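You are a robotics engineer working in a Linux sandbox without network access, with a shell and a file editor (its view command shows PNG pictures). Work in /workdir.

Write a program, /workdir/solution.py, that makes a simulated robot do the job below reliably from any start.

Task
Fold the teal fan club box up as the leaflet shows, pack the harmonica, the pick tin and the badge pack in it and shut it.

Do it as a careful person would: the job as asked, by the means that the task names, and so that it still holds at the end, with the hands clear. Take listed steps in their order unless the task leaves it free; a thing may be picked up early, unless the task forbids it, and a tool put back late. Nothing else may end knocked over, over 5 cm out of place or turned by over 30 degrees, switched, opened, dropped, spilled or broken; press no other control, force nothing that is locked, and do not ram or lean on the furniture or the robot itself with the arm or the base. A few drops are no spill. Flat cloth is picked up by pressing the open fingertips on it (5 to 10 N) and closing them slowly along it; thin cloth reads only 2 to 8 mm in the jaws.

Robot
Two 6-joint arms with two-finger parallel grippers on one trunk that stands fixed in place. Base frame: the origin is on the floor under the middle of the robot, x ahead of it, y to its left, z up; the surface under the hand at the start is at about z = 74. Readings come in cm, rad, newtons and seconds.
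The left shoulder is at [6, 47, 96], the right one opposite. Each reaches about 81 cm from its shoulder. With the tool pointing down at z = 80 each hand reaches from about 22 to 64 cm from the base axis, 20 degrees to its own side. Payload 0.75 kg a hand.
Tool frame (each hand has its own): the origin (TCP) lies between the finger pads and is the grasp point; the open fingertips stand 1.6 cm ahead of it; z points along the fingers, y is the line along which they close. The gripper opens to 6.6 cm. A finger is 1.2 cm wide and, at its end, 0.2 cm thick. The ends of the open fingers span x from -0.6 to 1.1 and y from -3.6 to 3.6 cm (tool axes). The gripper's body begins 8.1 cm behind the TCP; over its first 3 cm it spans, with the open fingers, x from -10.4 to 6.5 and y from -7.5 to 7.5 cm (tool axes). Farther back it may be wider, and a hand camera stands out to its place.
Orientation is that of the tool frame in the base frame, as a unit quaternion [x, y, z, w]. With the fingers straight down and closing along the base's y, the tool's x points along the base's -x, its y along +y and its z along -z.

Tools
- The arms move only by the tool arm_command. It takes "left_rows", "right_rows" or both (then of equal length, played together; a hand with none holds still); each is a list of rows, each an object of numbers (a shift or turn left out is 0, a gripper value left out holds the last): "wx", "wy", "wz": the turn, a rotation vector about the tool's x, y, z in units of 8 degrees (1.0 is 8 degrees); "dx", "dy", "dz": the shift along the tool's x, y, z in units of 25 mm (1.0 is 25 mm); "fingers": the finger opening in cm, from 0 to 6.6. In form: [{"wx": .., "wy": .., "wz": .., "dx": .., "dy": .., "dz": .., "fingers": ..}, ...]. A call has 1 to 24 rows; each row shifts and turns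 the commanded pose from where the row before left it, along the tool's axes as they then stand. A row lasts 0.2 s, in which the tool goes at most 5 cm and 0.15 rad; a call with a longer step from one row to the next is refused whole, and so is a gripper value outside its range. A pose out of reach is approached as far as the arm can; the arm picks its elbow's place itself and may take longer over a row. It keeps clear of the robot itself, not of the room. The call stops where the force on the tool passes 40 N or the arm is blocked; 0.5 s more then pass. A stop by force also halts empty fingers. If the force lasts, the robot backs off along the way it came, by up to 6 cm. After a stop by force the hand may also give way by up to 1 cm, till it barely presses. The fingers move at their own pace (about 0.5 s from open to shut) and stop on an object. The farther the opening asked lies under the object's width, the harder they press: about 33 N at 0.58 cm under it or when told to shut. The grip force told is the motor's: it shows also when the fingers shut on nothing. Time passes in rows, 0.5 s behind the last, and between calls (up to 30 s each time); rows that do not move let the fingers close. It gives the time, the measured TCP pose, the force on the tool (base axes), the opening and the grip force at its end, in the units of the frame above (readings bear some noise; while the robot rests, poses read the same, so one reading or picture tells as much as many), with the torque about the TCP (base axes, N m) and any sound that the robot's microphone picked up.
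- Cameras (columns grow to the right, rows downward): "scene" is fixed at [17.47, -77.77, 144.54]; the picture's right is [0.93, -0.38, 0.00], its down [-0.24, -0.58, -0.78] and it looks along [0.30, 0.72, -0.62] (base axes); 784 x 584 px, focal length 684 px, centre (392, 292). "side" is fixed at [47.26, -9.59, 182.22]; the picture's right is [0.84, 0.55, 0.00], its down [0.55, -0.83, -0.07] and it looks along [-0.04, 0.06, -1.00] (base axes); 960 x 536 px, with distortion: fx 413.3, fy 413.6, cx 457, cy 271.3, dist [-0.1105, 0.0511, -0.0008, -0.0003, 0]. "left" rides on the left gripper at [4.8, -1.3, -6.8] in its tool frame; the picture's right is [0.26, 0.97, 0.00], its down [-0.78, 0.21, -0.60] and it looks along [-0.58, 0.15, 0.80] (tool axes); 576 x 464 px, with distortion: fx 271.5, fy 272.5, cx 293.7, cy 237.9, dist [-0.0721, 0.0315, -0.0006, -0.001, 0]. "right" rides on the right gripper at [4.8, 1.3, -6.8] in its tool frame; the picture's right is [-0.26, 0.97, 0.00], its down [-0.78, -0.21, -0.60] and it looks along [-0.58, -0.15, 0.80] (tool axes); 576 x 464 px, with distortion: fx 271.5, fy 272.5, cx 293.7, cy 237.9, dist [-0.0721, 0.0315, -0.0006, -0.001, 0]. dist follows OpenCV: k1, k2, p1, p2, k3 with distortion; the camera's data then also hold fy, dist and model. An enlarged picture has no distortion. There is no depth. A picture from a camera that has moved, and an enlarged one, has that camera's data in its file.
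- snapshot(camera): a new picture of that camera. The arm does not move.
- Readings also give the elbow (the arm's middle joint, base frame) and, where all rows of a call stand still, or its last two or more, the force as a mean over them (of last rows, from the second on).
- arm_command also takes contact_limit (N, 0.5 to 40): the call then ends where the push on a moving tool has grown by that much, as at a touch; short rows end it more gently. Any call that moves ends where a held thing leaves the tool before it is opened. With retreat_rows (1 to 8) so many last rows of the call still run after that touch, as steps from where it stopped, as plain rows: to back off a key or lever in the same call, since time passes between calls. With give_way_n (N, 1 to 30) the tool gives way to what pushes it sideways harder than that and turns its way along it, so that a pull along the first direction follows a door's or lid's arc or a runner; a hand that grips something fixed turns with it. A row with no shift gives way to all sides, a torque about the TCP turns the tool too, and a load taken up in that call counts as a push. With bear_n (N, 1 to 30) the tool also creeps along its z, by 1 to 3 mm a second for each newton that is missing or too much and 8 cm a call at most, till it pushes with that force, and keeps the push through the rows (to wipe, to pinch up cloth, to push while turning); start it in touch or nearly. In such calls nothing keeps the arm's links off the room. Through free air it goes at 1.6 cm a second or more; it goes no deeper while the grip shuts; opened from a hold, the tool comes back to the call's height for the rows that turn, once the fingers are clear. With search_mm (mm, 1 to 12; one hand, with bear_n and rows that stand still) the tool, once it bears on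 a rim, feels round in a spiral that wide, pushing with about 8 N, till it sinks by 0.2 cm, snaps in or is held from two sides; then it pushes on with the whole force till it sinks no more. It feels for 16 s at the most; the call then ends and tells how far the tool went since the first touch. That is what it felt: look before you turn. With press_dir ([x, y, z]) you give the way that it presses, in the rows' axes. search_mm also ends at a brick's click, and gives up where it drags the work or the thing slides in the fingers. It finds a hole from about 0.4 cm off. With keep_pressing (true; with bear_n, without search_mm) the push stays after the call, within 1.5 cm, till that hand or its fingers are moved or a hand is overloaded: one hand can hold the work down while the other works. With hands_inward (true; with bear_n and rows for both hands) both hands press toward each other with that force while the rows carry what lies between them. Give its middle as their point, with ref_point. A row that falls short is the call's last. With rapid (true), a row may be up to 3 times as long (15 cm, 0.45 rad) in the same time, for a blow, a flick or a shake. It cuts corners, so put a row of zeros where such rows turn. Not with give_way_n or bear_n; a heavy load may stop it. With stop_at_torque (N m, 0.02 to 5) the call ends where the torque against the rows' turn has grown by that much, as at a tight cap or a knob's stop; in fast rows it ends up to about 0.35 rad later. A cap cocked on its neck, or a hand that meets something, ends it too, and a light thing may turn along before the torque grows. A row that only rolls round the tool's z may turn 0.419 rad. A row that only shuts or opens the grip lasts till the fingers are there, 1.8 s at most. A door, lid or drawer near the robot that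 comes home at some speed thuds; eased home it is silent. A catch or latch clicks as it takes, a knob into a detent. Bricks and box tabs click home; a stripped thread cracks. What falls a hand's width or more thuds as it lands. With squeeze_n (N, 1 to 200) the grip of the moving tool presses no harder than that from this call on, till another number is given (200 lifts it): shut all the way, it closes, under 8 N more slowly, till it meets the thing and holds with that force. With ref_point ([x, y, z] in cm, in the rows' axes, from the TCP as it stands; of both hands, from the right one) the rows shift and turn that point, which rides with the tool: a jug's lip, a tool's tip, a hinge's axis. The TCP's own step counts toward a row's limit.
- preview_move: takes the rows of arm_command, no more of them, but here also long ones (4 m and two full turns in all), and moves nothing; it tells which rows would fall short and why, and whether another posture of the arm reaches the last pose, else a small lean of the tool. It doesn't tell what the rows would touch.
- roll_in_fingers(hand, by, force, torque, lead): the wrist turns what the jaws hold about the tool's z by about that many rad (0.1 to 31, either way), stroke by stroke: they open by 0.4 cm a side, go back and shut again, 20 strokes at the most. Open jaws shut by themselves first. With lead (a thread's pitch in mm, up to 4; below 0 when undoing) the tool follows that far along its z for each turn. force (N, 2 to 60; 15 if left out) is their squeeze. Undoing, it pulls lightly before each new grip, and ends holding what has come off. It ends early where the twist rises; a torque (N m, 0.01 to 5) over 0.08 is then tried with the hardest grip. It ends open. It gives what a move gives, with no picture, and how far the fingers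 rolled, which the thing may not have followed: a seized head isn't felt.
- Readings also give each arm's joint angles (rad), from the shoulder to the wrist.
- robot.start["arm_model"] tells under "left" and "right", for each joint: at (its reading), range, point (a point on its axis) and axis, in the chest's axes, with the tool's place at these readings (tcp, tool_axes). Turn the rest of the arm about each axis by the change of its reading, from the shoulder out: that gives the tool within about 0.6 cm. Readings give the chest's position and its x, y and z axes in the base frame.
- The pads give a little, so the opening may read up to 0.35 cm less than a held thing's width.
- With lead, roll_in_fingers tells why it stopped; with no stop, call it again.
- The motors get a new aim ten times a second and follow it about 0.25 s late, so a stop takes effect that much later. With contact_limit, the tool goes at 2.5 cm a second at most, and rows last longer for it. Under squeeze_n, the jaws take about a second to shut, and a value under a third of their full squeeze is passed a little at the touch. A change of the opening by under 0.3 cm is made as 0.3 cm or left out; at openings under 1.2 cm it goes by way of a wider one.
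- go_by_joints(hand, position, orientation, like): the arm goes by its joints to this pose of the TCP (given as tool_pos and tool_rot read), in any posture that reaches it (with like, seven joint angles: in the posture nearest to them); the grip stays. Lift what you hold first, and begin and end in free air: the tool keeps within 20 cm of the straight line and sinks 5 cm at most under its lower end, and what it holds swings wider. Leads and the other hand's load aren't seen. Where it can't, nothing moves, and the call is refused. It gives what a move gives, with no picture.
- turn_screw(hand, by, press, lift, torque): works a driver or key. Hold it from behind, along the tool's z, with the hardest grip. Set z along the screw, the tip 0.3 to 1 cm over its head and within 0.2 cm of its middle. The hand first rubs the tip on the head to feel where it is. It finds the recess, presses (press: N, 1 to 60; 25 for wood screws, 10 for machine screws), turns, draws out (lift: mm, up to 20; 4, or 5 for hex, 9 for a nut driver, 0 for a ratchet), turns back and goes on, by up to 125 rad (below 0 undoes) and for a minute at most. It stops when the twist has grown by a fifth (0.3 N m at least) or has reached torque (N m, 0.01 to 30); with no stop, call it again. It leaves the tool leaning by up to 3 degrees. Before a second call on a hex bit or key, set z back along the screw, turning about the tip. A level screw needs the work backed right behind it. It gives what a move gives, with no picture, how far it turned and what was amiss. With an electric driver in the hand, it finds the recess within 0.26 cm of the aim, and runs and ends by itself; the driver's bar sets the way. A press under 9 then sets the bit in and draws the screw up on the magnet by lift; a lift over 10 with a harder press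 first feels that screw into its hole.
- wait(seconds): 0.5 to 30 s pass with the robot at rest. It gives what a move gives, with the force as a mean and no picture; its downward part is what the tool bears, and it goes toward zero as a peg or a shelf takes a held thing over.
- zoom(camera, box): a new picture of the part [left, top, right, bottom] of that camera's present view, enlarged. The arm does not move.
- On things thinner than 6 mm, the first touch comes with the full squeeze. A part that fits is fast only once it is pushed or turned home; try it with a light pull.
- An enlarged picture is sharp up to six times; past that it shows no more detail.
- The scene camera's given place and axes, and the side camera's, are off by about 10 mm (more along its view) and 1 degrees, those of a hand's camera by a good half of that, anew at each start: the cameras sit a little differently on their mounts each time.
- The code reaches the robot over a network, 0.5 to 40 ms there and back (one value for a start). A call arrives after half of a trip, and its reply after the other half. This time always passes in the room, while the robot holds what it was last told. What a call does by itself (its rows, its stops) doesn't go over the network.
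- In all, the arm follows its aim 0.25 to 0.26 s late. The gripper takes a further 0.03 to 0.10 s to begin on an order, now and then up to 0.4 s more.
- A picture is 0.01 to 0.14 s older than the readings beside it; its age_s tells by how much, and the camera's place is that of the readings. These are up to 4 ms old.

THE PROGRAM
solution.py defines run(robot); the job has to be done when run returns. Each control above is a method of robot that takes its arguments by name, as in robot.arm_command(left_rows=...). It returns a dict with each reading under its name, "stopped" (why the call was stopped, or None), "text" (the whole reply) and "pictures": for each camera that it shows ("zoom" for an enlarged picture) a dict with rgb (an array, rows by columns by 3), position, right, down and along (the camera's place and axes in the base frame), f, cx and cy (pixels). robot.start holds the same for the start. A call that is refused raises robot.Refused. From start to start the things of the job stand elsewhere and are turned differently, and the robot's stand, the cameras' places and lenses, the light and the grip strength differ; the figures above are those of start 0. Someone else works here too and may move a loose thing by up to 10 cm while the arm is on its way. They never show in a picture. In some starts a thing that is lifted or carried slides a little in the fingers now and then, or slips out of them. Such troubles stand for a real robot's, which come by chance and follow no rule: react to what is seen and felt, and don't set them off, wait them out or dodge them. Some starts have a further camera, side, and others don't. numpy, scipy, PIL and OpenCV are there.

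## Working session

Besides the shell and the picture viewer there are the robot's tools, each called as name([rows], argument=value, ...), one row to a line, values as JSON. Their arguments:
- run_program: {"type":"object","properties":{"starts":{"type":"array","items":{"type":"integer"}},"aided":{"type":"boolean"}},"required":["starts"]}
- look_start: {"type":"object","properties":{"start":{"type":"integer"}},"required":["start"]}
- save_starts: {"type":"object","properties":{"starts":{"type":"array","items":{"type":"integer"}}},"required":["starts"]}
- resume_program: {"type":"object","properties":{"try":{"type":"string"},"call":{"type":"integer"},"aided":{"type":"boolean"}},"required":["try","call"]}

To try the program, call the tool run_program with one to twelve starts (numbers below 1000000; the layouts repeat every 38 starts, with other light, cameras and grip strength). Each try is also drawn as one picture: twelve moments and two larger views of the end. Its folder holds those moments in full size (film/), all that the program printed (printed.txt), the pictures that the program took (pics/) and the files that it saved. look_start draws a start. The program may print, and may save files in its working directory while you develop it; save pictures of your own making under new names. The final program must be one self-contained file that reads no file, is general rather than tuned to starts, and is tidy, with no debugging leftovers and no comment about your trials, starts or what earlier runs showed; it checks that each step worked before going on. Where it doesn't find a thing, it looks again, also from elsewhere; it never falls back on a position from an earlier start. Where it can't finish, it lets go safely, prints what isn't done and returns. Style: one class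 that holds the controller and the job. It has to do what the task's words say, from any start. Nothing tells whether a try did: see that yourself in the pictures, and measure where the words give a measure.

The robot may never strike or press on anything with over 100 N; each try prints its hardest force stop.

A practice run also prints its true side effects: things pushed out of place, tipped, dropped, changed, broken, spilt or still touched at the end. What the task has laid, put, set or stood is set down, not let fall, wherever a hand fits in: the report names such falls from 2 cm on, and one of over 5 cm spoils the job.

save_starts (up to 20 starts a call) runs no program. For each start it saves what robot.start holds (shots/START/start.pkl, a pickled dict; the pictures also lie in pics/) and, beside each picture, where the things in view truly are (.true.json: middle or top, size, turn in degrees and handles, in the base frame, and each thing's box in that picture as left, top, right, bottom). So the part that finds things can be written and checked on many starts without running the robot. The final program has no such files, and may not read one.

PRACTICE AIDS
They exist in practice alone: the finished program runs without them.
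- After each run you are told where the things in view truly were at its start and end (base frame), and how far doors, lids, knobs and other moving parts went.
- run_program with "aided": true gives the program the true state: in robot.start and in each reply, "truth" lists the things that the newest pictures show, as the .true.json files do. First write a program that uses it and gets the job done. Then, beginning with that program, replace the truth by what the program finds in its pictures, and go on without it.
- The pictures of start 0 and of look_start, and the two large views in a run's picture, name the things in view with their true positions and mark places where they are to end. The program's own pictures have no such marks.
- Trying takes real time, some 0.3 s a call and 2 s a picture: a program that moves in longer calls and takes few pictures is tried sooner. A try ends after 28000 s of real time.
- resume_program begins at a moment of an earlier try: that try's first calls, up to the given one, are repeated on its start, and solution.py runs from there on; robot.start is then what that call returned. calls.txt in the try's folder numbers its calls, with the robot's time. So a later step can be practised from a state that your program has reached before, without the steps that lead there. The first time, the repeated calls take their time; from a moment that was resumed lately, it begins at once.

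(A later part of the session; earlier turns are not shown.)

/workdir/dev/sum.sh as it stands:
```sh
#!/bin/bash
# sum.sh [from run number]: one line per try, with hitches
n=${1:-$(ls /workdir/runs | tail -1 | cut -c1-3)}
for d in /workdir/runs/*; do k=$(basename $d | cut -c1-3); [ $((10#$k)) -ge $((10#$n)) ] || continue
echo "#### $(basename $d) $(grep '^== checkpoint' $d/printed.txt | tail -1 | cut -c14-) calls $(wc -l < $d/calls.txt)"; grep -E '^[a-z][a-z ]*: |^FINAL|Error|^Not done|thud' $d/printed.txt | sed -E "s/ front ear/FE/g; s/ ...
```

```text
truly, parts that move: teal fan club box right side turns from 90 (shut) to 0 (open) degrees: -0 at the start, -0 to 141.4 on the way, 89 at the end; teal fan club box right front ear turns from 90 (shut) to 0 (open) degrees: -0 at the start, -14.2 to 136.8 on the way, 89.6 at the end; teal fan club box right back ear turns from 90 (shut) to 0 (open) degrees: 0 at the start, -14.1 to 139.1 on the way, 84.1 at the end; teal fan club box front wall turns from 90 (shut) to 0 (open) degrees: -0 at the start, -1.8 to 94.9 on the way, 89.4 at the end; teal fan club box back wall turns from 90 (shut) to 0 (open) degrees: -0 at the start, -0.7 to 78.6 on the way, 34.1 at the end; teal fan club box wall top turns from 90 (shut) to 0 (open) degrees: -0 at the start, -3.9 to 91.5 on the way, 87.7 at the end; teal fan club box inner wall turns from 90 (shut) to 0 (open) degrees: 0 at the start, 0 to 126.9 on the way, 91.5 at the end; teal fan club box left side turns from 90 (shut) to 0 (open) degrees: -0 at the start, -0 to 143.9 on the way, 89 at the end

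start 5: the program ran to its end; ended at 1416 s after 839 calls; force stops 2, the hardest at 40 N; side effects: none; picture: runs/067_start5/film.png
truly, at the start (base frame, cm): teal fan club box middle [33.6, -16.9, 74.1], turned 161.0 degrees; harmonica middle [46.6, 25.9, 75.8], turned 132.0 degrees; teal fan club box inside top [33.5, -17.1, 74.3], turned 161.0 degrees; pick tin middle [40.7, 20.5, 75.8], turned 132.0 degrees; badge pack middle [33.7, 14.1, 75.9], turned 132.0 degrees; teal fan club box front wall middle [37.2, -6.4, 74.1], turned to -0.0 degrees (shut 90.0, open 0.0); teal fan club box right side middle [23.5, -13.4, 74.1], turned to -0.0 degrees (shut 90.0, open 0.0); teal fan club box wall top middle [38.2, -3.7, 74.1], turned to -0.0 degrees (shut 90.0, open 0.0); picking board middle [39.6, 19.5, 74.4], turned 132.0 degrees; teal fan club box right front ear middle [27.2, -2.8, 74.1], turned to -0.0 degrees (shut 90.0, open 0.0); teal fan club box inner wall middle [39.1, -1.1, 74.1], turned to 0.0 degrees (shut 90.0, open 0.0); teal fan club box left side middle [43.6, -20.4, 74.1], turned to -0.0 degrees (shut 90.0, open 0.0); teal fan club box left front ear middle [47.3, -9.8, 74.1], turned to -0.0 degrees (shut 90.0, open 0.0); teal fan club box back wall middle [29.9, -27.5, 74.1], turned to -0.0 degrees (shut 90.0, open 0.0); teal fan club box right back ear middle [19.9, -24.0, 74.1], turned to 0.0 degrees (shut 90.0, open 0.0); teal fan club box left back ear middle [40.0, -30.9, 74.1], turned to 0.0 degrees (shut 90.0, open 0.0)
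truly, at the end (base frame, cm): teal fan club box middle [35.2, -10.1, 74.1], turned -180.0 degrees; harmonica middle [34.9, -15.2, 75.2], turned -180.0 degrees; teal fan club box inside top [35.2, -10.3, 74.3], turned -180.0 degrees; pick tin middle [41.0, 20.4, 75.8], turned 132.0 degrees; badge pack middle [33.9, 14.0, 75.9], turned 132.0 degrees; teal fan club box lid flap middle [35.3, -34.2, 90.3], turned to 58.8 degrees (shut 90.0, open 0.0); teal fan club box right lid wing middle [27.4, -27.7, 84.2], turned to 84.9 degrees (shut 90.0, open 0.0); teal fan club box lid middle [35.3, -28.8, 82.6], turned to 10.4 degrees (shut 90.0, open 0.0); teal fan club box left lid wing middle [42.9, -27.7, 84.2], turned to 90.5 degrees (shut 90.0, open 0.0); teal fan club box right back ear middle [29.8, -18.8, 76.7], turned to 84.0 degrees (shut 90.0, open 0.0); teal fan club box back wall middle [35.2, -20.9, 75.5], turned to 33.7 degrees (shut 90.0, open 0.0); picking board middle [39.8, 19.4, 74.4], turned 132.0 degrees; teal fan club box left back ear middle [40.6, -18.7, 76.7], turned to 84.1 degrees (shut 90.0, open 0.0); teal fan club box right side middle [27.0, -10.2, 76.7], turned to 89.0 degrees (shut 90.0, open 0.0); teal fan club box left side middle [43.4, -10.1, 76.7], turned to 89.0 degrees (shut 90.0, open 0.0); teal fan club box wall top middle [35.1, -1.8, 79.2], turned to 87.3 degrees (shut 90.0, open 0.0)
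truly, parts that move: teal fan club box front wall turns from 90 (shut) to 0 (open) degrees: -0 at the start, -0.4 to 94.8 on the way, 89.4 at the end; teal fan club box right side turns from 90 (shut) to 0 (open) degrees: -0 at the start, -0 to 142 on the way, 89 at the end; teal fan club box wall top turns from 90 (shut) to 0 (open) degrees: -0 at the start, -1.8 to 94 on the way, 87.3 at the end; teal fan club box right front ear turns from 90 (shut) to 0 (open) degrees: -0 at the start, -16.3 to 136.9 on the way, 89.6 at the end; teal fan club box inner wall turns from 90 (shut) to 0 (open) degrees: 0 at the start, -0.3 to 123.5 on the way, 91.9 at the end; teal fan club box left side turns from 90 (shut) to 0 (open) degrees: -0 at the start, -0 to 142.3 on the way, 89 at the end; teal fan club box left front ear turns from 90 (shut) to 0 (open) degrees: -0 at the start, -17.2 to 139.1 on the way, 89.6 at the end; teal fan club box back wall turns from 90 (shut) to 0 (open) degrees: -0 at the start, -0.6 to 77.5 on the way, 33.7 at the end

start 7: the program ran to its end; ended at 800 s after 470 calls; force stops 0; side effects: none; picture: runs/067_start7/film.png
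truly, at the start (base frame, cm): teal fan club box middle [42.6, -13.0, 74.2], turned 134.0 degrees; harmonica middle [36.6, 14.3, 75.8], turned -95.0 degrees; teal fan club box inside top [42.4, -13.1, 74.3], turned 134.0 degrees; pick tin middle [44.5, 13.5, 75.8], turned -95.0 degrees; badge pack middle [54.0, 12.7, 75.9], turned -95.0 degrees; teal fan club box back wall middle [34.5, -20.7, 74.2], turned to -0.0 degrees (shut 90.0, open 0.0); teal fan club box right side middle [35.2, -5.3, 74.2], turned to -0.0 degrees (shut 90.0, open 0.0); teal fan club box right back ear middle [27.2, -12.9, 74.2], turned to -0.0 degrees (shut 90.0, open 0.0); teal fan club box left side middle [49.9, -20.7, 74.2], turned to -0.0 degrees (shut 90.0, open 0.0); teal fan club box front wall middle [50.6, -5.2, 74.2], turned to -0.0 degrees (shut 90.0, open 0.0); teal fan club box left back ear middle [41.9, -28.3, 74.2], turned to -0.0 degrees (shut 90.0, open 0.0); teal fan club box right front ear middle [43.3, 2.5, 74.2], turned to -0.0 degrees (shut 90.0, open 0.0); teal fan club box wall top middle [52.7, -3.3, 74.2], turned to -0.0 degrees (shut 90.0, open 0.0); teal fan club box lid middle [26.8, -28.0, 74.1], turned to 0.0 degrees (shut 90.0, open 0.0); teal fan club box left front ear middle [58.1, -12.9, 74.2], turned to -0.0 degrees (shut 90.0, open 0.0); teal fan club box inner wall middle [54.7, -1.4, 74.2], turned to 0.0 degrees (shut 90.0, open 0.0)
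truly, at the end (base frame, cm): teal fan club box middle [35.1, -11.5, 74.1], turned 178.0 degrees; harmonica middle [36.6, 14.3, 75.8], turned -95.0 degrees; teal fan club box inside top [35.1, -11.7, 74.3], turned 178.0 degrees; pick tin middle [44.5, 13.5, 75.8], turned -95.0 degrees; badge pack middle [54.0, 12.7, 75.9], turned -95.0 degrees; teal fan club box left front ear middle [40.6, -3.4, 76.7], turned to 89.6 degrees (shut 90.0, open 0.0); teal fan club box left side middle [43.3, -11.8, 76.7], turned to 89.7 degrees (shut 90.0, open 0.0); teal fan club box wall top middle [35.4, -3.2, 79.1], turned to 92.5 degrees (shut 90.0, open 0.0); teal fan club box inner wall middle [35.4, -3.6, 76.7], turned to 86.6 degrees (shut 90.0, open 0.0); teal fan club box front wall middle [35.4, -2.9, 76.7], turned to 89.4 degrees (shut 90.0, open 0.0); teal fan club box right front ear middle [30.2, -3.0, 76.6], turned to 89.6 degrees (shut 90.0, open 0.0); teal fan club box left back ear middle [40.2, -20.3, 76.7], turned to 84.1 degrees (shut 90.0, open 0.0); teal fan club box right side middle [27.0, -11.3, 76.7], turned to 91.4 degrees (shut 90.0, open 0.0); picking board middle [46.0, 13.4, 74.4], turned -95.0 degrees; teal fan club box right back ear middle [29.5, -20.1, 76.6], turned to 81.5 degrees (shut 90.0, open 0.0); teal fan club box back wall middle [34.8, -22.7, 74.2], turned to 0.0 degrees (shut 90.0, open 0.0)
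truly, parts that move: teal fan club box back wall turns from 90 (shut) to 0 (open) degrees: -0 at the start, -0.6 to 0.5 on the way, 0 at the end; teal fan club box right side turns from 90 (shut) to 0 (open) degrees: -0 at the start, -0 to 143.8 on the way, 91.4 at the end; teal fan club box right back ear turns from 90 (shut) to 0 (open) degrees: -0 at the start, -21.2 to 138.5 on the way, 81.5 at the end; teal fan club box left side turns from 90 (shut) to 0 (open) degrees: -0 at the start, -0 to 141.4 on the way, 89.7 at the end; teal fan club box front wall turns from 90 (shut) to 0 (open) degrees: -0 at the start, -1.3 to 94.7 on the way, 89.4 at the end; teal fan club box left back ear turns from 90 (shut) to 0 (open) degrees: -0 at the start, -14.2 to 142.9 on the way, 84.1 at the end; teal fan club box right front ear turns from 90 (shut) to 0 (open) degrees: -0 at the start, -21.3 to 136.2 on the way, 89.6 at the end; teal fan club box wall top turns from 90 (shut) to 0 (open) degrees: -0 at the start, -3.1 to 94 on the way, 92.5 at the end

start 8: the program ran to its end; ended at 1929 s after 1162 calls; force stops 12, the hardest at 51 N; side effects: none; picture: runs/067_start8/film.png
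truly, at the start (base frame, cm): teal fan club box middle [39.6, -1.5, 74.1], turned -148.0 degrees; harmonica middle [41.7, 33.3, 75.8], turned -108.0 degrees; teal fan club box inside top [39.7, -1.7, 74.3], turned -148.0 degrees; pick tin middle [49.3, 30.9, 75.8], turned -108.0 degrees; badge pack middle [58.4, 28.1, 75.9], turned -108.0 degrees; teal fan club box front wall middle [33.6, 7.9, 74.1], turned to -0.0 degrees (shut 90.0, open 0.0); teal fan club box right side middle [30.5, -7.2, 74.1], turned to -0.0 degrees (shut 90.0, open 0.0); teal fan club box right front ear middle [24.6, 2.3, 74.1], turned to -0.0 degrees (shut 90.0, open 0.0); teal fan club box wall top middle [32.1, 10.3, 74.1], turned to -0.0 degrees (shut 90.0, open 0.0); teal fan club box inner wall middle [30.6, 12.7, 74.1], turned to 0.0 degrees (shut 90.0, open 0.0); teal fan club box left side middle [48.6, 4.2, 74.1], turned to -0.0 degrees (shut 90.0, open 0.0); teal fan club box back wall middle [45.5, -11.0, 74.1], turned to -0.0 degrees (shut 90.0, open 0.0); teal fan club box left front ear middle [42.6, 13.7, 74.1], turned to -0.0 degrees (shut 90.0, open 0.0); teal fan club box right back ear middle [36.5, -16.6, 74.1], turned to 0.0 degrees (shut 90.0, open 0.0); teal fan club box left back ear middle [54.5, -5.3, 74.1], turned to 0.0 degrees (shut 90.0, open 0.0); teal fan club box lid middle [51.2, -20.0, 74.1], turned to 0.0 degrees (shut 90.0, open 0.0)
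truly, at the end (base frame, cm): teal fan club box middle [34.2, -10.1, 74.1], turned -179.0 degrees; harmonica middle [34.0, -15.5, 75.2], turned -179.0 degrees; teal fan club box inside top [34.2, -10.3, 74.3], turned -179.0 degrees; pick tin middle [49.4, 30.9, 75.8], turned -108.0 degrees; badge pack middle [58.4, 28.0, 75.9], turned -108.0 degrees; teal fan club box lid flap middle [34.6, -34.4, 90.0], turned to 60.9 degrees (shut 90.0, open 0.0); teal fan club box right lid wing middle [26.8, -28.0, 84.0], turned to 88.6 degrees (shut 90.0, open 0.0); teal fan club box lid middle [34.5, -29.0, 82.4], turned to 11.6 degrees (shut 90.0, open 0.0); teal fan club box left lid wing middle [42.1, -27.7, 84.0], turned to 92.7 degrees (shut 90.0, open 0.0); teal fan club box right back ear middle [29.0, -18.9, 76.7], turned to 83.7 degrees (shut 90.0, open 0.0); teal fan club box back wall middle [34.4, -20.9, 75.5], turned to 31.9 degrees (shut 90.0, open 0.0); picking board middle [50.8, 30.5, 74.4], turned -108.0 degrees; teal fan club box left back ear middle [39.8, -18.7, 76.7], turned to 83.7 degrees (shut 90.0, open 0.0); teal fan club box right side middle [26.0, -10.3, 76.7], turned to 89.0 degrees (shut 90.0, open 0.0); teal fan club box right front ear middle [28.8, -1.9, 76.7], turned to 89.6 degrees (shut 90.0, open 0.0); teal fan club box wall top middle [34.1, -1.8, 79.2], turned to 87.4 degrees (shut 90.0, open 0.0)
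truly, parts that move: teal fan club box front wall turns from 90 (shut) to 0 (open) degrees: -0 at the start, -1.1 to 96 on the way, 89.4 at the end; teal fan club box right side turns from 90 (shut) to 0 (open) degrees: -0 at the start, -0 to 138.7 on the way, 89 at the end; teal fan club box right front ear turns from 90 (shut) to 0 (open) degrees: -0 at the start, -8.5 to 135.7 on the way, 89.6 at the end; teal fan club box wall top turns from 90 (shut) to 0 (open) degrees: -0 at the start, -2.9 to 97.9 on the way, 87.4 at the end; teal fan club box inner wall turns from 90 (shut) to 0 (open) degrees: 0 at the start, -4.9 to 109.9 on the way, 91.8 at the end; teal fan club box left side turns from 90 (shut) to 0 (open) degrees: -0 at the start, -0 to 143.9 on the way, 89 at the end; teal fan club box back wall turns from 90 (shut) to 0 (open) degrees: -0 at the start, -1 to 74.8 on the way, 31.9 at the end; teal fan club box left front ear turns from 90 (shut) to 0 (open) degrees: -0 at the start, -21.3 to 141.1 on the way, 89.6 at the end

start 11: the program ran to its end; ended at 1559 s after 902 calls; force stops 4, the hardest at 43 N; side effects: none; picture: runs/067_start11/film.png
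truly, at the start (base frame, cm): teal fan club box middle [32.3, -11.8, 74.2], turned -152.0 degrees; harmonica middle [50.6, 18.6, 75.8], turned 72.0 degrees; teal fan club box inside top [32.4, -11.9, 74.3], turned -152.0 degrees; pick tin middle [43.0, 21.0, 75.8], turned 72.0 degrees; badge pack middle [33.9, 23.9, 75.9], turned 72.0 degrees; picking board middle [41.5, 21.4, 74.4], turned 72.0 degrees; teal fan club box front wall middle [27.1, -1.9, 74.2], turned to -0.0 degrees (shut 90.0, open 0.0); teal fan club box wall top middle [25.8, 0.6, 74.2], turned to -0.0 degrees (shut 90.0, open 0.0); teal fan club box inner wall middle [24.5, 3.1, 74.2], turned to 0.0 degrees (shut 90.0, open 0.0); teal fan club box left front ear middle [36.5, 3.1, 74.2], turned to -0.0 degrees (shut 90.0, open 0.0); teal fan club box right front ear middle [17.7, -6.8, 74.2], turned to -0.0 degrees (shut 90.0, open 0.0); teal fan club box left side middle [41.8, -6.8, 74.2], turned to -0.0 degrees (shut 90.0, open 0.0); teal fan club box right side middle [22.9, -16.8, 74.2], turned to -0.0 degrees (shut 90.0, open 0.0); teal fan club box back wall middle [37.5, -21.7, 74.2], turned to -0.1 degrees (shut 90.0, open 0.0); teal fan club box left back ear middle [46.9, -16.7, 74.2], turned to -0.0 degrees (shut 90.0, open 0.0); teal fan club box right back ear middle [28.1, -26.6, 74.2], turned to -0.0 degrees (shut 90.0, open 0.0)
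truly, at the end (base frame, cm): teal fan club box middle [35.0, -9.7, 74.1], turned -179.0 degrees; harmonica middle [35.1, -14.5, 75.2], turned -179.0 degrees; teal fan club box inside top [35.0, -9.9, 74.3], turned -179.0 degrees; pick tin middle [43.0, 21.0, 75.8], turned 72.0 degrees; badge pack middle [33.9, 23.9, 75.9], turned 72.0 degrees; teal fan club box lid flap middle [35.2, -33.6, 90.3], turned to 58.3 degrees (shut 90.0, open 0.0); teal fan club box right lid wing middle [27.3, -27.3, 84.1], turned to 85.3 degrees (shut 90.0, open 0.0); teal fan club box lid middle [35.2, -28.4, 82.5], turned to 14.6 degrees (shut 90.0, open 0.0); teal fan club box left lid wing middle [42.8, -27.2, 84.1], turned to 91.3 degrees (shut 90.0, open 0.0); teal fan club box wall top middle [34.9, -1.4, 79.2], turned to 79.2 degrees (shut 90.0, open 0.0); picking board middle [41.5, 21.4, 74.4], turned 72.0 degrees; teal fan club box front wall middle [34.9, -1.0, 76.7], turned to 89.6 degrees (shut 90.0, open 0.0); teal fan club box inner wall middle [34.9, -1.7, 76.8], turned to 99.9 degrees (shut 90.0, open 0.0); teal fan club box right back ear middle [29.7, -18.4, 76.7], turned to 82.7 degrees (shut 90.0, open 0.0); teal fan club box back wall middle [35.1, -20.5, 75.4], turned to 30.7 degrees (shut 90.0, open 0.0); teal fan club box right front ear middle [29.6, -1.4, 76.7], turned to 89.9 degrees (shut 90.0, open 0.0)
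truly, parts that move: teal fan club box front wall turns from 90 (shut) to 0 (open) degrees: -0 at the start, -0.9 to 95.5 on the way, 89.6 at the end; teal fan club box wall top turns from 90 (shut) to 0 (open) degrees: -0 at the start, -2.7 to 93.9 on the way, 79.2 at the end; teal fan club box inner wall turns from 90 (shut) to 0 (open) degrees: 0 at the start, -0.4 to 126.1 on the way, 99.9 at the end; teal fan club box left front ear turns from 90 (shut) to 0 (open) degrees: -0 at the start, -16 to 142.2 on the way, 89.8 at the end; teal fan club box right front ear turns from 90 (shut) to 0 (open) degrees: -0 at the start, -14.9 to 136.7 on the way, 89.9 at the end; teal fan club box left side turns from 90 (shut) to 0 (open) degrees: -0 at the start, -0 to 141.9 on the way, 88.6 at the end; teal fan club box right side turns from 90 (shut) to 0 (open) degrees: -0 at the start, -0 to 141.7 on the way, 88.6 at the end; teal fan club box back wall turns from 90 (shut) to 0 (open) degrees: -0.1 at the start, -0.9 to 71.7 on the way, 30.7 at the end

start 12: the program ran to its end; ended at 1855 s after 1136 calls; force stops 8, the hardest at 49 N; side effects: none; picture: runs/067_start12/film.png
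truly, at the start (base frame, cm): teal fan club box middle [48.5, -21.3, 74.2], turned 158.0 degrees; harmonica middle [40.3, 20.1, 75.8], turned -94.0 degrees; teal fan club box inside top [48.4, -21.5, 74.3], turned 158.0 degrees; pick tin middle [48.3, 19.5, 75.8], turned -94.0 degrees; badge pack middle [57.7, 18.8, 75.9], turned -94.0 degrees; teal fan club box right side middle [38.6, -17.2, 74.2], turned to -0.0 degrees (shut 90.0, open 0.0); teal fan club box right back ear middle [34.4, -27.5, 74.2], turned to -0.0 degrees (shut 90.0, open 0.0); teal fan club box back wall middle [44.2, -31.7, 74.2], turned to -0.1 degrees (shut 90.0, open 0.0); teal fan club box right front ear middle [42.9, -6.9, 74.2], turned to -0.0 degrees (shut 90.0, open 0.0); teal fan club box right lid wing middle [31.1, -38.1, 74.1], turned to 0.0 degrees (shut 90.0, open 0.0); teal fan club box front wall middle [52.7, -11.0, 74.2], turned to -0.0 degrees (shut 90.0, open 0.0); teal fan club box wall top middle [53.8, -8.4, 74.2], turned to -0.0 degrees (shut 90.0, open 0.0); teal fan club box lid middle [40.1, -41.5, 74.1], turned to 0.1 degrees (shut 90.0, open 0.0); teal fan club box left side middle [58.3, -25.4, 74.2], turned to -0.0 degrees (shut 90.0, open 0.0); teal fan club box left back ear middle [54.0, -35.7, 74.2], turned to -0.0 degrees (shut 90.0, open 0.0); teal fan club box inner wall middle [54.9, -5.8, 74.2], turned to 0.0 degrees (shut 90.0, open 0.0)
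truly, at the end (base frame, cm): teal fan club box middle [36.2, -10.5, 74.1], turned 179.0 degrees; harmonica middle [35.7, -17.4, 75.2], turned -3.0 degrees; teal fan club box inside top [36.2, -10.7, 74.3], turned 179.0 degrees; pick tin middle [48.3, 19.5, 75.8], turned -94.0 degrees; badge pack middle [57.7, 18.8, 75.9], turned -94.0 degrees; teal fan club box wall top middle [36.3, -2.2, 79.2], turned to 83.1 degrees (shut 90.0, open 0.0); teal fan club box lid flap middle [35.9, -34.8, 90.0], turned to 59.3 degrees (shut 90.0, open 0.0); teal fan club box inner wall middle [36.3, -2.5, 76.8], turned to 96.0 degrees (shut 90.0, open 0.0); teal fan club box front wall middle [36.3, -1.8, 76.7], turned to 89.5 degrees (shut 90.0, open 0.0); teal fan club box right front ear middle [31.0, -2.1, 76.7], turned to 89.9 degrees (shut 90.0, open 0.0); teal fan club box left front ear middle [41.6, -2.2, 76.7], turned to 89.6 degrees (shut 90.0, open 0.0); teal fan club box right side middle [28.0, -10.4, 76.7], turned to 88.8 degrees (shut 90.0, open 0.0); teal fan club box right lid wing middle [28.3, -28.1, 84.1], turned to 91.9 degrees (shut 90.0, open 0.0); teal fan club box left side middle [44.4, -10.6, 76.7], turned to 88.8 degrees (shut 90.0, open 0.0); teal fan club box lid middle [35.9, -29.3, 82.5], turned to 9.9 degrees (shut 90.0, open 0.0); teal fan club box right back ear middle [30.7, -19.1, 76.7], turned to 83.5 degrees (shut 90.0, open 0.0)
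truly, parts that move: teal fan club box right side turns from 90 (shut) to 0 (open) degrees: -0 at the start, -0 to 139.1 on the way, 88.8 at the end; teal fan club box right back ear turns from 90 (shut) to 0 (open) degrees: -0 at the start, -9.4 to 137 on the way, 83.5 at the end; teal fan club box back wall turns from 90 (shut) to 0 (open) degrees: -0.1 at the start, -2.2 to 77.4 on the way, 33.1 at the end; teal fan club box right front ear turns from 90 (shut) to 0 (open) degrees: -0 at the start, -9.4 to 144.2 on the way, 89.9 at the end; teal fan club box right lid wing turns from 90 (shut) to 0 (open) degrees: 0 at the start, 0 to 154.8 on the way, 91.9 at the end; teal fan club box front wall turns from 90 (shut) to 0 (open) degrees: -0 at the start, -1.7 to 99.2 on the way, 89.5 at the end; teal fan club box wall top turns from 90 (shut) to 0 (open) degrees: -0 at the start, -3.8 to 97.5 on the way, 83.1 at the end; teal fan club box lid turns from 90 (shut) to 0 (open) degrees: 0.1 at the start, -0.4 to 27.8 on the way, 9.9 at the end

start 13: the program ran to its end; ended at 855 s after 504 calls; force stops 0; side effects: none; picture: runs/067_start13/film.png
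truly, at the start (base frame, cm): teal fan club box middle [39.1, -14.5, 74.1], turned 155.0 degrees; harmonica middle [36.2, 26.4, 75.8], turned -110.0 degrees; teal fan club box inside top [39.1, -14.7, 74.3], turned 155.0 degrees; pick tin middle [43.8, 23.7, 75.8], turned -110.0 degrees; badge pack middle [52.7, 20.5, 75.9], turned -110.0 degrees; teal fan club box right side middle [29.4, -10.1, 74.1], turned to -0.0 degrees (shut 90.0, open 0.0); teal fan club box right front ear middle [34.1, 0.1, 74.1], turned to -0.0 degrees (shut 90.0, open 0.0); teal fan club box front wall middle [43.8, -4.4, 74.1], turned to -0.0 degrees (shut 90.0, open 0.0); teal fan club box right back ear middle [24.8, -20.2, 74.1], turned to 0.0 degrees (shut 90.0, open 0.0); teal fan club box back wall middle [34.5, -24.7, 74.1], turned to -0.0 degrees (shut 90.0, open 0.0); picking board middle [45.2, 23.2, 74.4], turned -110.0 degrees; teal fan club box wall top middle [45.0, -1.8, 74.1], turned to -0.0 degrees (shut 90.0, open 0.0); teal fan club box left side middle [48.8, -19.0, 74.1], turned to -0.0 degrees (shut 90.0, open 0.0); teal fan club box inner wall middle [46.1, 0.8, 74.1], turned to 0.0 degrees (shut 90.0, open 0.0); teal fan club box left front ear middle [53.5, -8.7, 74.1], turned to -0.0 degrees (shut 90.0, open 0.0); teal fan club box left back ear middle [44.2, -29.1, 74.1], turned to 0.0 degrees (shut 90.0, open 0.0)
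truly, at the end (base frame, cm): teal fan club box middle [36.5, -11.1, 74.1], turned 179.0 degrees; harmonica middle [36.2, 26.4, 75.8], turned -110.0 degrees; teal fan club box inside top [36.5, -11.3, 74.3], turned 179.0 degrees; pick tin middle [43.8, 23.7, 75.8], turned -110.0 degrees; badge pack middle [52.7, 20.5, 75.9], turned -110.0 degrees; teal fan club box left front ear middle [41.8, -2.8, 76.7], turned to 89.6 degrees (shut 90.0, open 0.0); teal fan club box left side middle [44.7, -11.2, 76.7], turned to 89.6 degrees (shut 90.0, open 0.0); teal fan club box wall top middle [36.6, -2.7, 79.1], turned to 91.9 degrees (shut 90.0, open 0.0); teal fan club box inner wall middle [36.6, -3.1, 76.7], turned to 87.3 degrees (shut 90.0, open 0.0); teal fan club box front wall middle [36.6, -2.4, 76.7], turned to 89.4 degrees (shut 90.0, open 0.0); teal fan club box right front ear middle [31.4, -2.7, 76.7], turned to 89.6 degrees (shut 90.0, open 0.0); teal fan club box left back ear middle [41.8, -19.8, 76.7], turned to 83.3 degrees (shut 90.0, open 0.0); teal fan club box right side middle [28.3, -11.0, 76.7], turned to 89.6 degrees (shut 90.0, open 0.0); teal fan club box right back ear middle [31.0, -19.8, 76.7], turned to 82.1 degrees (shut 90.0, open 0.0); teal fan club box back wall middle [36.4, -22.3, 74.1], turned to -0.0 degrees (shut 90.0, open 0.0); fan club box leaflet middle [73.4, -8.6, 87.3], turned -87.0 degrees
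truly, parts that move: teal fan club box right side turns from 90 (shut) to 0 (open) degrees: -0 at the start, -0 to 144.7 on the way, 89.6 at the end; teal fan club box right front ear turns from 90 (shut) to 0 (open) degrees: -0 at the start, -23.7 to 135.5 on the way, 89.6 at the end; teal fan club box front wall turns from 90 (shut) to 0 (open) degrees: -0 at the start, -0.8 to 94.8 on the way, 89.4 at the end; teal fan club box right back ear turns from 90 (shut) to 0 (open) degrees: 0 at the start, -23.6 to 139.3 on the way, 82.1 at the end; teal fan club box back wall turns from 90 (shut) to 0 (open) degrees: -0 at the start, -0.9 to 0.2 on the way, -0 at the end; teal fan club box wall top turns from 90 (shut) to 0 (open) degrees: -0 at the start, -2.4 to 93.2 on the way, 91.9 at the end; teal fan club box left side turns from 90 (shut) to 0 (open) degrees: -0 at the start, -0 to 140.6 on the way, 89.6 at the end; teal fan club box inner wall turns from 90 (shut) to 0 (open) degrees: 0 at the start, -0.1 to 122.6 on the way, 87.3 at the end

start 14: the program ran to its end; ended at 839 s after 499 calls; force stops 1, the hardest at 40 N; side effects: none; picture: runs/067_start14/film.png
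truly, at the start (base frame, cm): teal fan club box middle [44.7, -20.3, 74.1], turned 168.0 degrees; harmonica middle [32.1, 10.8, 75.8], turned -56.0 degrees; teal fan club box inside top [44.7, -20.4, 74.3], turned 168.0 degrees; pick tin middle [38.7, 15.3, 75.8], turned -56.0 degrees; badge pack middle [46.6, 20.6, 75.9], turned -56.0 degrees; picking board middle [40.0, 16.1, 74.4], turned -56.0 degrees; teal fan club box right side middle [34.3, -18.0, 74.1], turned to -0.0 degrees (shut 90.0, open 0.0); teal fan club box right front ear middle [36.7, -7.0, 74.1], turned to -0.0 degrees (shut 90.0, open 0.0); teal fan club box inner wall middle [48.3, -3.9, 74.1], turned to 0.0 degrees (shut 90.0, open 0.0); teal fan club box wall top middle [47.7, -6.6, 74.1], turned to -0.0 degrees (shut 90.0, open 0.0); teal fan club box right back ear middle [31.9, -28.9, 74.1], turned to 0.0 degrees (shut 90.0, open 0.0); teal fan club box front wall middle [47.1, -9.4, 74.1], turned to -0.0 degrees (shut 90.0, open 0.0); teal fan club box back wall middle [42.3, -31.2, 74.1], turned to -0.0 degrees (shut 90.0, open 0.0); teal fan club box left front ear middle [57.5, -11.6, 74.1], turned to -0.0 degrees (shut 90.0, open 0.0); teal fan club box right lid wing middle [30.6, -39.9, 74.1], turned to 0.0 degrees (shut 90.0, open 0.0); teal fan club box left side middle [55.1, -22.6, 74.1], turned to -0.0 degrees (shut 90.0, open 0.0)
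truly, at the end (base frame, cm): teal fan club box middle [35.6, -10.8, 74.1], turned 179.0 degrees; harmonica middle [32.1, 10.8, 75.8], turned -56.0 degrees; teal fan club box inside top [35.6, -11.0, 74.3], turned 179.0 degrees; pick tin middle [38.7, 15.3, 75.8], turned -56.0 degrees; badge pack middle [46.6, 20.6, 75.9], turned -56.0 degrees; teal fan club box left front ear middle [41.0, -2.5, 76.7], turned to 89.6 degrees (shut 90.0, open 0.0); teal fan club box left side middle [43.8, -10.9, 76.7], turned to 89.6 degrees (shut 90.0, open 0.0); teal fan club box wall top middle [35.8, -2.4, 79.1], turned to 91.3 degrees (shut 90.0, open 0.0); teal fan club box inner wall middle [35.7, -2.8, 76.7], turned to 87.8 degrees (shut 90.0, open 0.0); teal fan club box front wall middle [35.8, -2.1, 76.7], turned to 89.4 degrees (shut 90.0, open 0.0); teal fan club box right front ear middle [30.5, -2.4, 76.7], turned to 89.6 degrees (shut 90.0, open 0.0); teal fan club box left back ear middle [40.9, -19.7, 76.7], turned to 79.1 degrees (shut 90.0, open 0.0); teal fan club box right side middle [27.5, -10.7, 76.7], turned to 89.6 degrees (shut 90.0, open 0.0); teal fan club box right back ear middle [30.1, -19.5, 76.7], turned to 80.1 degrees (shut 90.0, open 0.0); teal fan club box back wall middle [35.5, -22.0, 74.1], turned to 0.0 degrees (shut 90.0, open 0.0); picking board middle [40.0, 16.1, 74.4], turned -56.0 degrees
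truly, parts that move: teal fan club box right side turns from 90 (shut) to 0 (open) degrees: -0 at the start, -0 to 142.9 on the way, 89.6 at the end; teal fan club box right front ear turns from 90 (shut) to 0 (open) degrees: -0 at the start, -18.6 to 137.8 on the way, 89.6 at the end; teal fan club box inner wall turns from 90 (shut) to 0 (open) degrees: 0 at the start, -0.1 to 126.8 on the way, 87.8 at the end; teal fan club box wall top turns from 90 (shut) to 0 (open) degrees: -0 at the start, -3.5 to 92.9 on the way, 91.3 at the end; teal fan club box right back ear turns from 90 (shut) to 0 (open) degrees: 0 at the start, -18.6 to 136.2 on the way, 80.1 at the end; teal fan club box front wall turns from 90 (shut) to 0 (open) degrees: -0 at the start, -1.6 to 95.9 on the way, 89.4 at the end; teal fan club box back wall turns from 90 (shut) to 0 (open) degrees: -0 at the start, -1.1 to 0.3 on the way, 0 at the end; teal fan club box left front ear turns from 90 (shut) to 0 (open) degrees: -0 at the start, -15 to 142.1 on the way, 89.6 at the end

start 15: the program ran to its end; ended at 842 s after 478 calls; force stops 0; side effects: none; picture: runs/067_start15/film.png
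truly, at the start (base frame, cm): teal fan club box middle [44.1, -10.5, 74.1], turned 149.0 degrees; harmonica middle [41.1, 21.7, 75.8], turned -98.0 degrees; teal fan club box inside top [44.0, -10.6, 74.3], turned 149.0 degrees; pick tin middle [49.0, 20.6, 75.8], turned -98.0 degrees; badge pack middle [58.5, 19.4, 75.9], turned -98.0 degrees; teal fan club box right side middle [35.0, -4.9, 74.1], turned to 0.0 degrees (shut 90.0, open 0.0); teal fan club box right back ear middle [29.2, -14.4, 74.1], turned to 0.0 degrees (shut 90.0, open 0.0); teal fan club box back wall middle [38.2, -20.0, 74.1], turned to -0.0 degrees (shut 90.0, open 0.0); teal fan club box right front ear middle [40.9, 4.7, 74.1], turned to -0.0 degrees (shut 90.0, open 0.0); teal fan club box right lid wing middle [24.3, -24.4, 74.1], turned to 0.0 degrees (shut 90.0, open 0.0); teal fan club box front wall middle [49.9, -1.0, 74.1], turned to -0.0 degrees (shut 90.0, open 0.0); teal fan club box lid middle [32.7, -29.1, 74.1], turned to 0.0 degrees (shut 90.0, open 0.0); teal fan club box left side middle [53.2, -16.1, 74.1], turned to -0.0 degrees (shut 90.0, open 0.0); teal fan club box wall top middle [51.4, 1.5, 74.1], turned to -0.0 degrees (shut 90.0, open 0.0); teal fan club box left back ear middle [47.4, -25.5, 74.1], turned to 0.0 degrees (shut 90.0, open 0.0); teal fan club box inner wall middle [52.8, 3.9, 74.1], turned to 0.0 degrees (shut 90.0, open 0.0)
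truly, at the end (base frame, cm): teal fan club box middle [35.4, -10.7, 74.1], turned 178.0 degrees; harmonica middle [41.1, 21.7, 75.8], turned -98.0 degrees; teal fan club box inside top [35.4, -10.9, 74.3], turned 178.0 degrees; pick tin middle [49.0, 20.6, 75.8], turned -98.0 degrees; badge pack middle [58.5, 19.4, 75.9], turned -98.0 degrees; teal fan club box left side middle [43.6, -10.9, 76.7], turned to 89.8 degrees (shut 90.0, open 0.0); teal fan club box left front ear middle [40.9, -2.5, 76.7], turned to 89.6 degrees (shut 90.0, open 0.0); teal fan club box wall top middle [35.7, -2.4, 79.1], turned to 92.4 degrees (shut 90.0, open 0.0); teal fan club box inner wall middle [35.7, -2.7, 76.7], turned to 86.8 degrees (shut 90.0, open 0.0); teal fan club box front wall middle [35.7, -2.0, 76.7], turned to 89.4 degrees (shut 90.0, open 0.0); teal fan club box left back ear middle [40.6, -19.5, 76.7], turned to 83.5 degrees (shut 90.0, open 0.0); teal fan club box right front ear middle [30.4, -2.2, 76.7], turned to 89.6 degrees (shut 90.0, open 0.0); teal fan club box right side middle [27.3, -10.5, 76.7], turned to 89.8 degrees (shut 90.0, open 0.0); teal fan club box right back ear middle [29.8, -19.2, 76.7], turned to 83.4 degrees (shut 90.0, open 0.0); teal fan club box back wall middle [35.1, -21.9, 74.1], turned to 0.0 degrees (shut 90.0, open 0.0); picking board middle [50.5, 20.4, 74.4], turned -98.0 degrees
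truly, parts that move: teal fan club box right side turns from 90 (shut) to 0 (open) degrees: 0 at the start, 0 to 141.4 on the way, 89.8 at the end; teal fan club box right back ear turns from 90 (shut) to 0 (open) degrees: 0 at the start, -14.3 to 141.5 on the way, 83.4 at the end; teal fan club box back wall turns from 90 (shut) to 0 (open) degrees: -0 at the start, -1.6 to 0.4 on the way, 0 at the end; teal fan club box right front ear turns from 90 (shut) to 0 (open) degrees: -0 at the start, -14.3 to 135.6 on the way, 89.6 at the end; teal fan club box right lid wing turns from 90 (shut) to 0 (open) degrees: 0 at the start, 0 to 0.1 on the way, 0.1 at the end; teal fan club box front wall turns from 90 (shut) to 0 (open) degrees: -0 at the start, -1.7 to 94.1 on the way, 89.4 at the end; teal fan club box lid turns from 90 (shut) to 0 (open) degrees: 0 at the start, -0.3 to 0.3 on the way, 0.1 at the end; teal fan club box left side turns from 90 (shut) to 0 (open) degrees: -0 at the start, -0 to 145 on the way, 89.8 at the end

start 16: the program ran to its end; ended at 718 s after 415 calls; force stops 1, the hardest at 40 N; side effects: w box front is still touched; picture: runs/067_start16/film.png
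truly, at the start (base frame, cm): teal fan club box middle [41.9, -24.0, 74.1], turned 161.0 degrees; harmonica middle [41.1, 24.7, 75.8], turned 171.0 degrees; teal fan club box inside top [41.8, -24.2, 74.3], turned 161.0 degrees; pick tin middle [39.8, 16.8, 75.8], turned 171.0 degrees; badge pack middle [38.2, 7.5, 75.9], turned 171.0 degrees; teal fan club box right side middle [31.8, -20.6, 74.1], turned to -0.0 degrees (shut 90.0, open 0.0); teal fan club box right front ear middle [35.5, -9.9, 74.1], turned to -0.0 degrees (shut 90.0, open 0.0); teal fan club box front wall middle [45.6, -13.5, 74.1], turned to -0.0 degrees (shut 90.0, open 0.0); teal fan club box right back ear middle [28.2, -31.1, 74.1], turned to 0.0 degrees (shut 90.0, open 0.0); teal fan club box back wall middle [38.2, -34.6, 74.1], turned to -0.0 degrees (shut 90.0, open 0.0); teal fan club box wall top middle [46.5, -10.8, 74.1], turned to -0.0 degrees (shut 90.0, open 0.0); teal fan club box left side middle [52.0, -27.5, 74.1], turned to -0.0 degrees (shut 90.0, open 0.0); teal fan club box inner wall middle [47.4, -8.1, 74.1], turned to 0.0 degrees (shut 90.0, open 0.0); picking board middle [39.5, 15.4, 74.4], turned 171.0 degrees; teal fan club box left front ear middle [55.6, -16.9, 74.1], turned to -0.0 degrees (shut 90.0, open 0.0); teal fan club box left back ear middle [48.3, -38.0, 74.1], turned to 0.0 degrees (shut 90.0, open 0.0)
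truly, at the end (base frame, cm): teal fan club box middle [39.8, -19.6, 74.2], turned -179.0 degrees; harmonica middle [41.1, 24.8, 75.8], turned 171.0 degrees; teal fan club box inside top [39.8, -19.8, 74.3], turned -179.0 degrees; pick tin middle [39.8, 16.9, 75.8], turned 171.0 degrees; badge pack middle [38.2, 7.5, 75.9], turned 171.0 degrees; teal fan club box front wall middle [39.6, -8.4, 74.1], turned to -0.1 degrees (shut 90.0, open 0.0); teal fan club box wall top middle [39.6, -5.6, 74.1], turned to 1.5 degrees (shut 90.0, open 0.0); teal fan club box inner wall middle [39.5, -3.2, 75.5], turned to 31.5 degrees (shut 90.0, open 0.0); teal fan club box left back ear middle [48.7, -30.5, 76.6], turned to -4.3 degrees (shut 90.0, open 0.0); teal fan club box right front ear middle [31.0, -8.5, 76.6], turned to -5.7 degrees (shut 90.0, open 0.0); teal fan club box left front ear middle [48.3, -8.2, 76.6], turned to -4.3 degrees (shut 90.0, open 0.0); teal fan club box left lid wing middle [49.9, -41.6, 74.2], turned to 0.2 degrees (shut 90.0, open 0.0); teal fan club box back wall middle [40.1, -30.8, 74.2], turned to -0.0 degrees (shut 90.0, open 0.0); teal fan club box right side middle [31.5, -19.7, 76.7], turned to 84.9 degrees (shut 90.0, open 0.0); teal fan club box left side middle [48.3, -19.4, 76.7], turned to 83.0 degrees (shut 90.0, open 0.0); teal fan club box lid middle [40.3, -41.4, 74.2], turned to 0.0 degrees (shut 90.0, open 0.0)
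truly, parts that move: teal fan club box right side turns from 90 (shut) to 0 (open) degrees: -0 at the start, -0 to 143.3 on the way, 84.9 at the end; teal fan club box right front ear turns from 90 (shut) to 0 (open) degrees: -0 at the start, -20 to 0.3 on the way, -5.7 at the end; teal fan club box front wall turns from 90 (shut) to 0 (open) degrees: -0 at the start, -1.5 to 0.6 on the way, -0.1 at the end; teal fan club box right back ear turns from 90 (shut) to 0 (open) degrees: 0 at the start, -19.9 to 136.5 on the way, 80.2 at the end; teal fan club box back wall turns from 90 (shut) to 0 (open) degrees: -0 at the start, -0.5 to 0.2 on the way, -0 at the end; teal fan club box wall top turns from 90 (shut) to 0 (open) degrees: -0 at the start, -3.5 to 14.9 on the way, 1.5 at the end; teal fan club box left side turns from 90 (shut) to 0 (open) degrees: -0 at the start, -0 to 142.7 on the way, 83 at the end; teal fan club box inner wall turns from 90 (shut) to 0 (open) degrees: 0 at the start, -0.3 to 67.4 on the way, 31.5 at the end
```

```bash
cd /workdir && dev/sum.sh 067 | uniq -c | cut -c6-130
```

```text
 1 #### 067_start0  straight call 578 t 970.9 calls 707
 1 lock the front wall: the right hand cannot reach [43.1 -0.1 82.6]
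 1 lock the front wall: the right hand cannot reach [45.6 -4.8 89.8]
 1 lock the front wall: the right hand cannot reach [45.6 -4.8 90.2]
 1 lock the front wall: the right hand cannot reach [45.6 -4.8 90.3]
 1 #### 067_start1  straight call 430 t 761.2 calls 516
 1 lock the front wall: the right hand cannot reach [47.1 -6.5 90.1]
 1 lock the front wall: the right hand cannot reach [47.1 -6.5 90.2]
 2 lock the front wall: the right hand cannot reach [46.8 -6.1 89.5]
 1 #### 067_start11  s12 call 840 t 1471.7 calls 902
 1 pack the harmonica: the harmonica does not lie in the box
 1 pack the harmonica: the harmonica is out of reach
 2 pack the harmonica: the left hand cannot reach [ 43.5  11.9 104.7]
 1 #### 067_start12  s12 call 1020 t 1689.3 calls 1136
 1 lock the front wall: the box is not as expected
 1 pack the harmonica: the harmonica does not lie in the box
 1 pack the harmonica: the harmonica is out of reach
 1 pack the harmonica: the harmonica was not gripped
 1 pack the harmonica: the harmonica does not lie in the box
 1 #### 067_start13  straight call 433 t 755.6 calls 504
 1 lock the front wall: the right hand cannot reach [46.8 -6.1 88.9]
 1 lock the front wall: the right hand cannot reach [47.3 -6.4 90.3]
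 2 lock the front wall: the right hand cannot reach [47.3 -6.4 90.2]
 1 #### 067_start14  straight call 422 t 731.3 calls 499
 1 lock the front wall: the right hand cannot reach [46.5 -5.9 90.5]
 1 lock the front wall: the right hand cannot reach [46.6 -5.9 90.5]
 2 lock the front wall: the right hand cannot reach [46.6 -5.9 90.4]
 1 #### 067_start15  straight call 397 t 729.5 calls 478
 1 lock the front wall: the right hand cannot reach [46.5 -6.2 90. ]
 3 lock the front wall: the right hand cannot reach [47.  -6.5 91.2]
 1 #### 067_start16  s4 call 250 t 434.7 calls 415
 4 fold in theBEs: the box is not as expected
 1 #### 067_start2  s12 call 709 t 1255.4 calls 777
 1 pack the harmonica: the harmonica does not lie in the box
 1 pack the harmonica: the harmonica is out of reach
 2 pack the harmonica: the left hand cannot reach [ 43.4  12.  104.6]
 1 #### 067_start5  s12 call 724 t 1248.2 calls 839
 1 pack the harmonica: the harmonica does not lie in the box
 3 pack the harmonica: the harmonica is out of reach
 1 #### 067_start7  straight call 388 t 687.8 calls 470
 1 lock the front wall: the right hand cannot reach [46.6 -6.2 90.1]
 1 lock the front wall: the right hand cannot reach [46.7 -6.1 90.3]
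 1 lock the front wall: the right hand cannot reach [46.7 -6.1 90.4]
 1 lock the front wall: the right hand cannot reach [46.7 -6.2 90.5]
 1 #### 067_start8  s12 call 941 t 1570.3 calls 1162
 1 lock the front wall: the box is not as expected
 1 pack the harmonica: the harmonica does not lie in the box
 2 pack the harmonica: the harmonica is out of reach
 1 pack the harmonica: the harmonica does not lie still
 1 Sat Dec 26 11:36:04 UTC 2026
```

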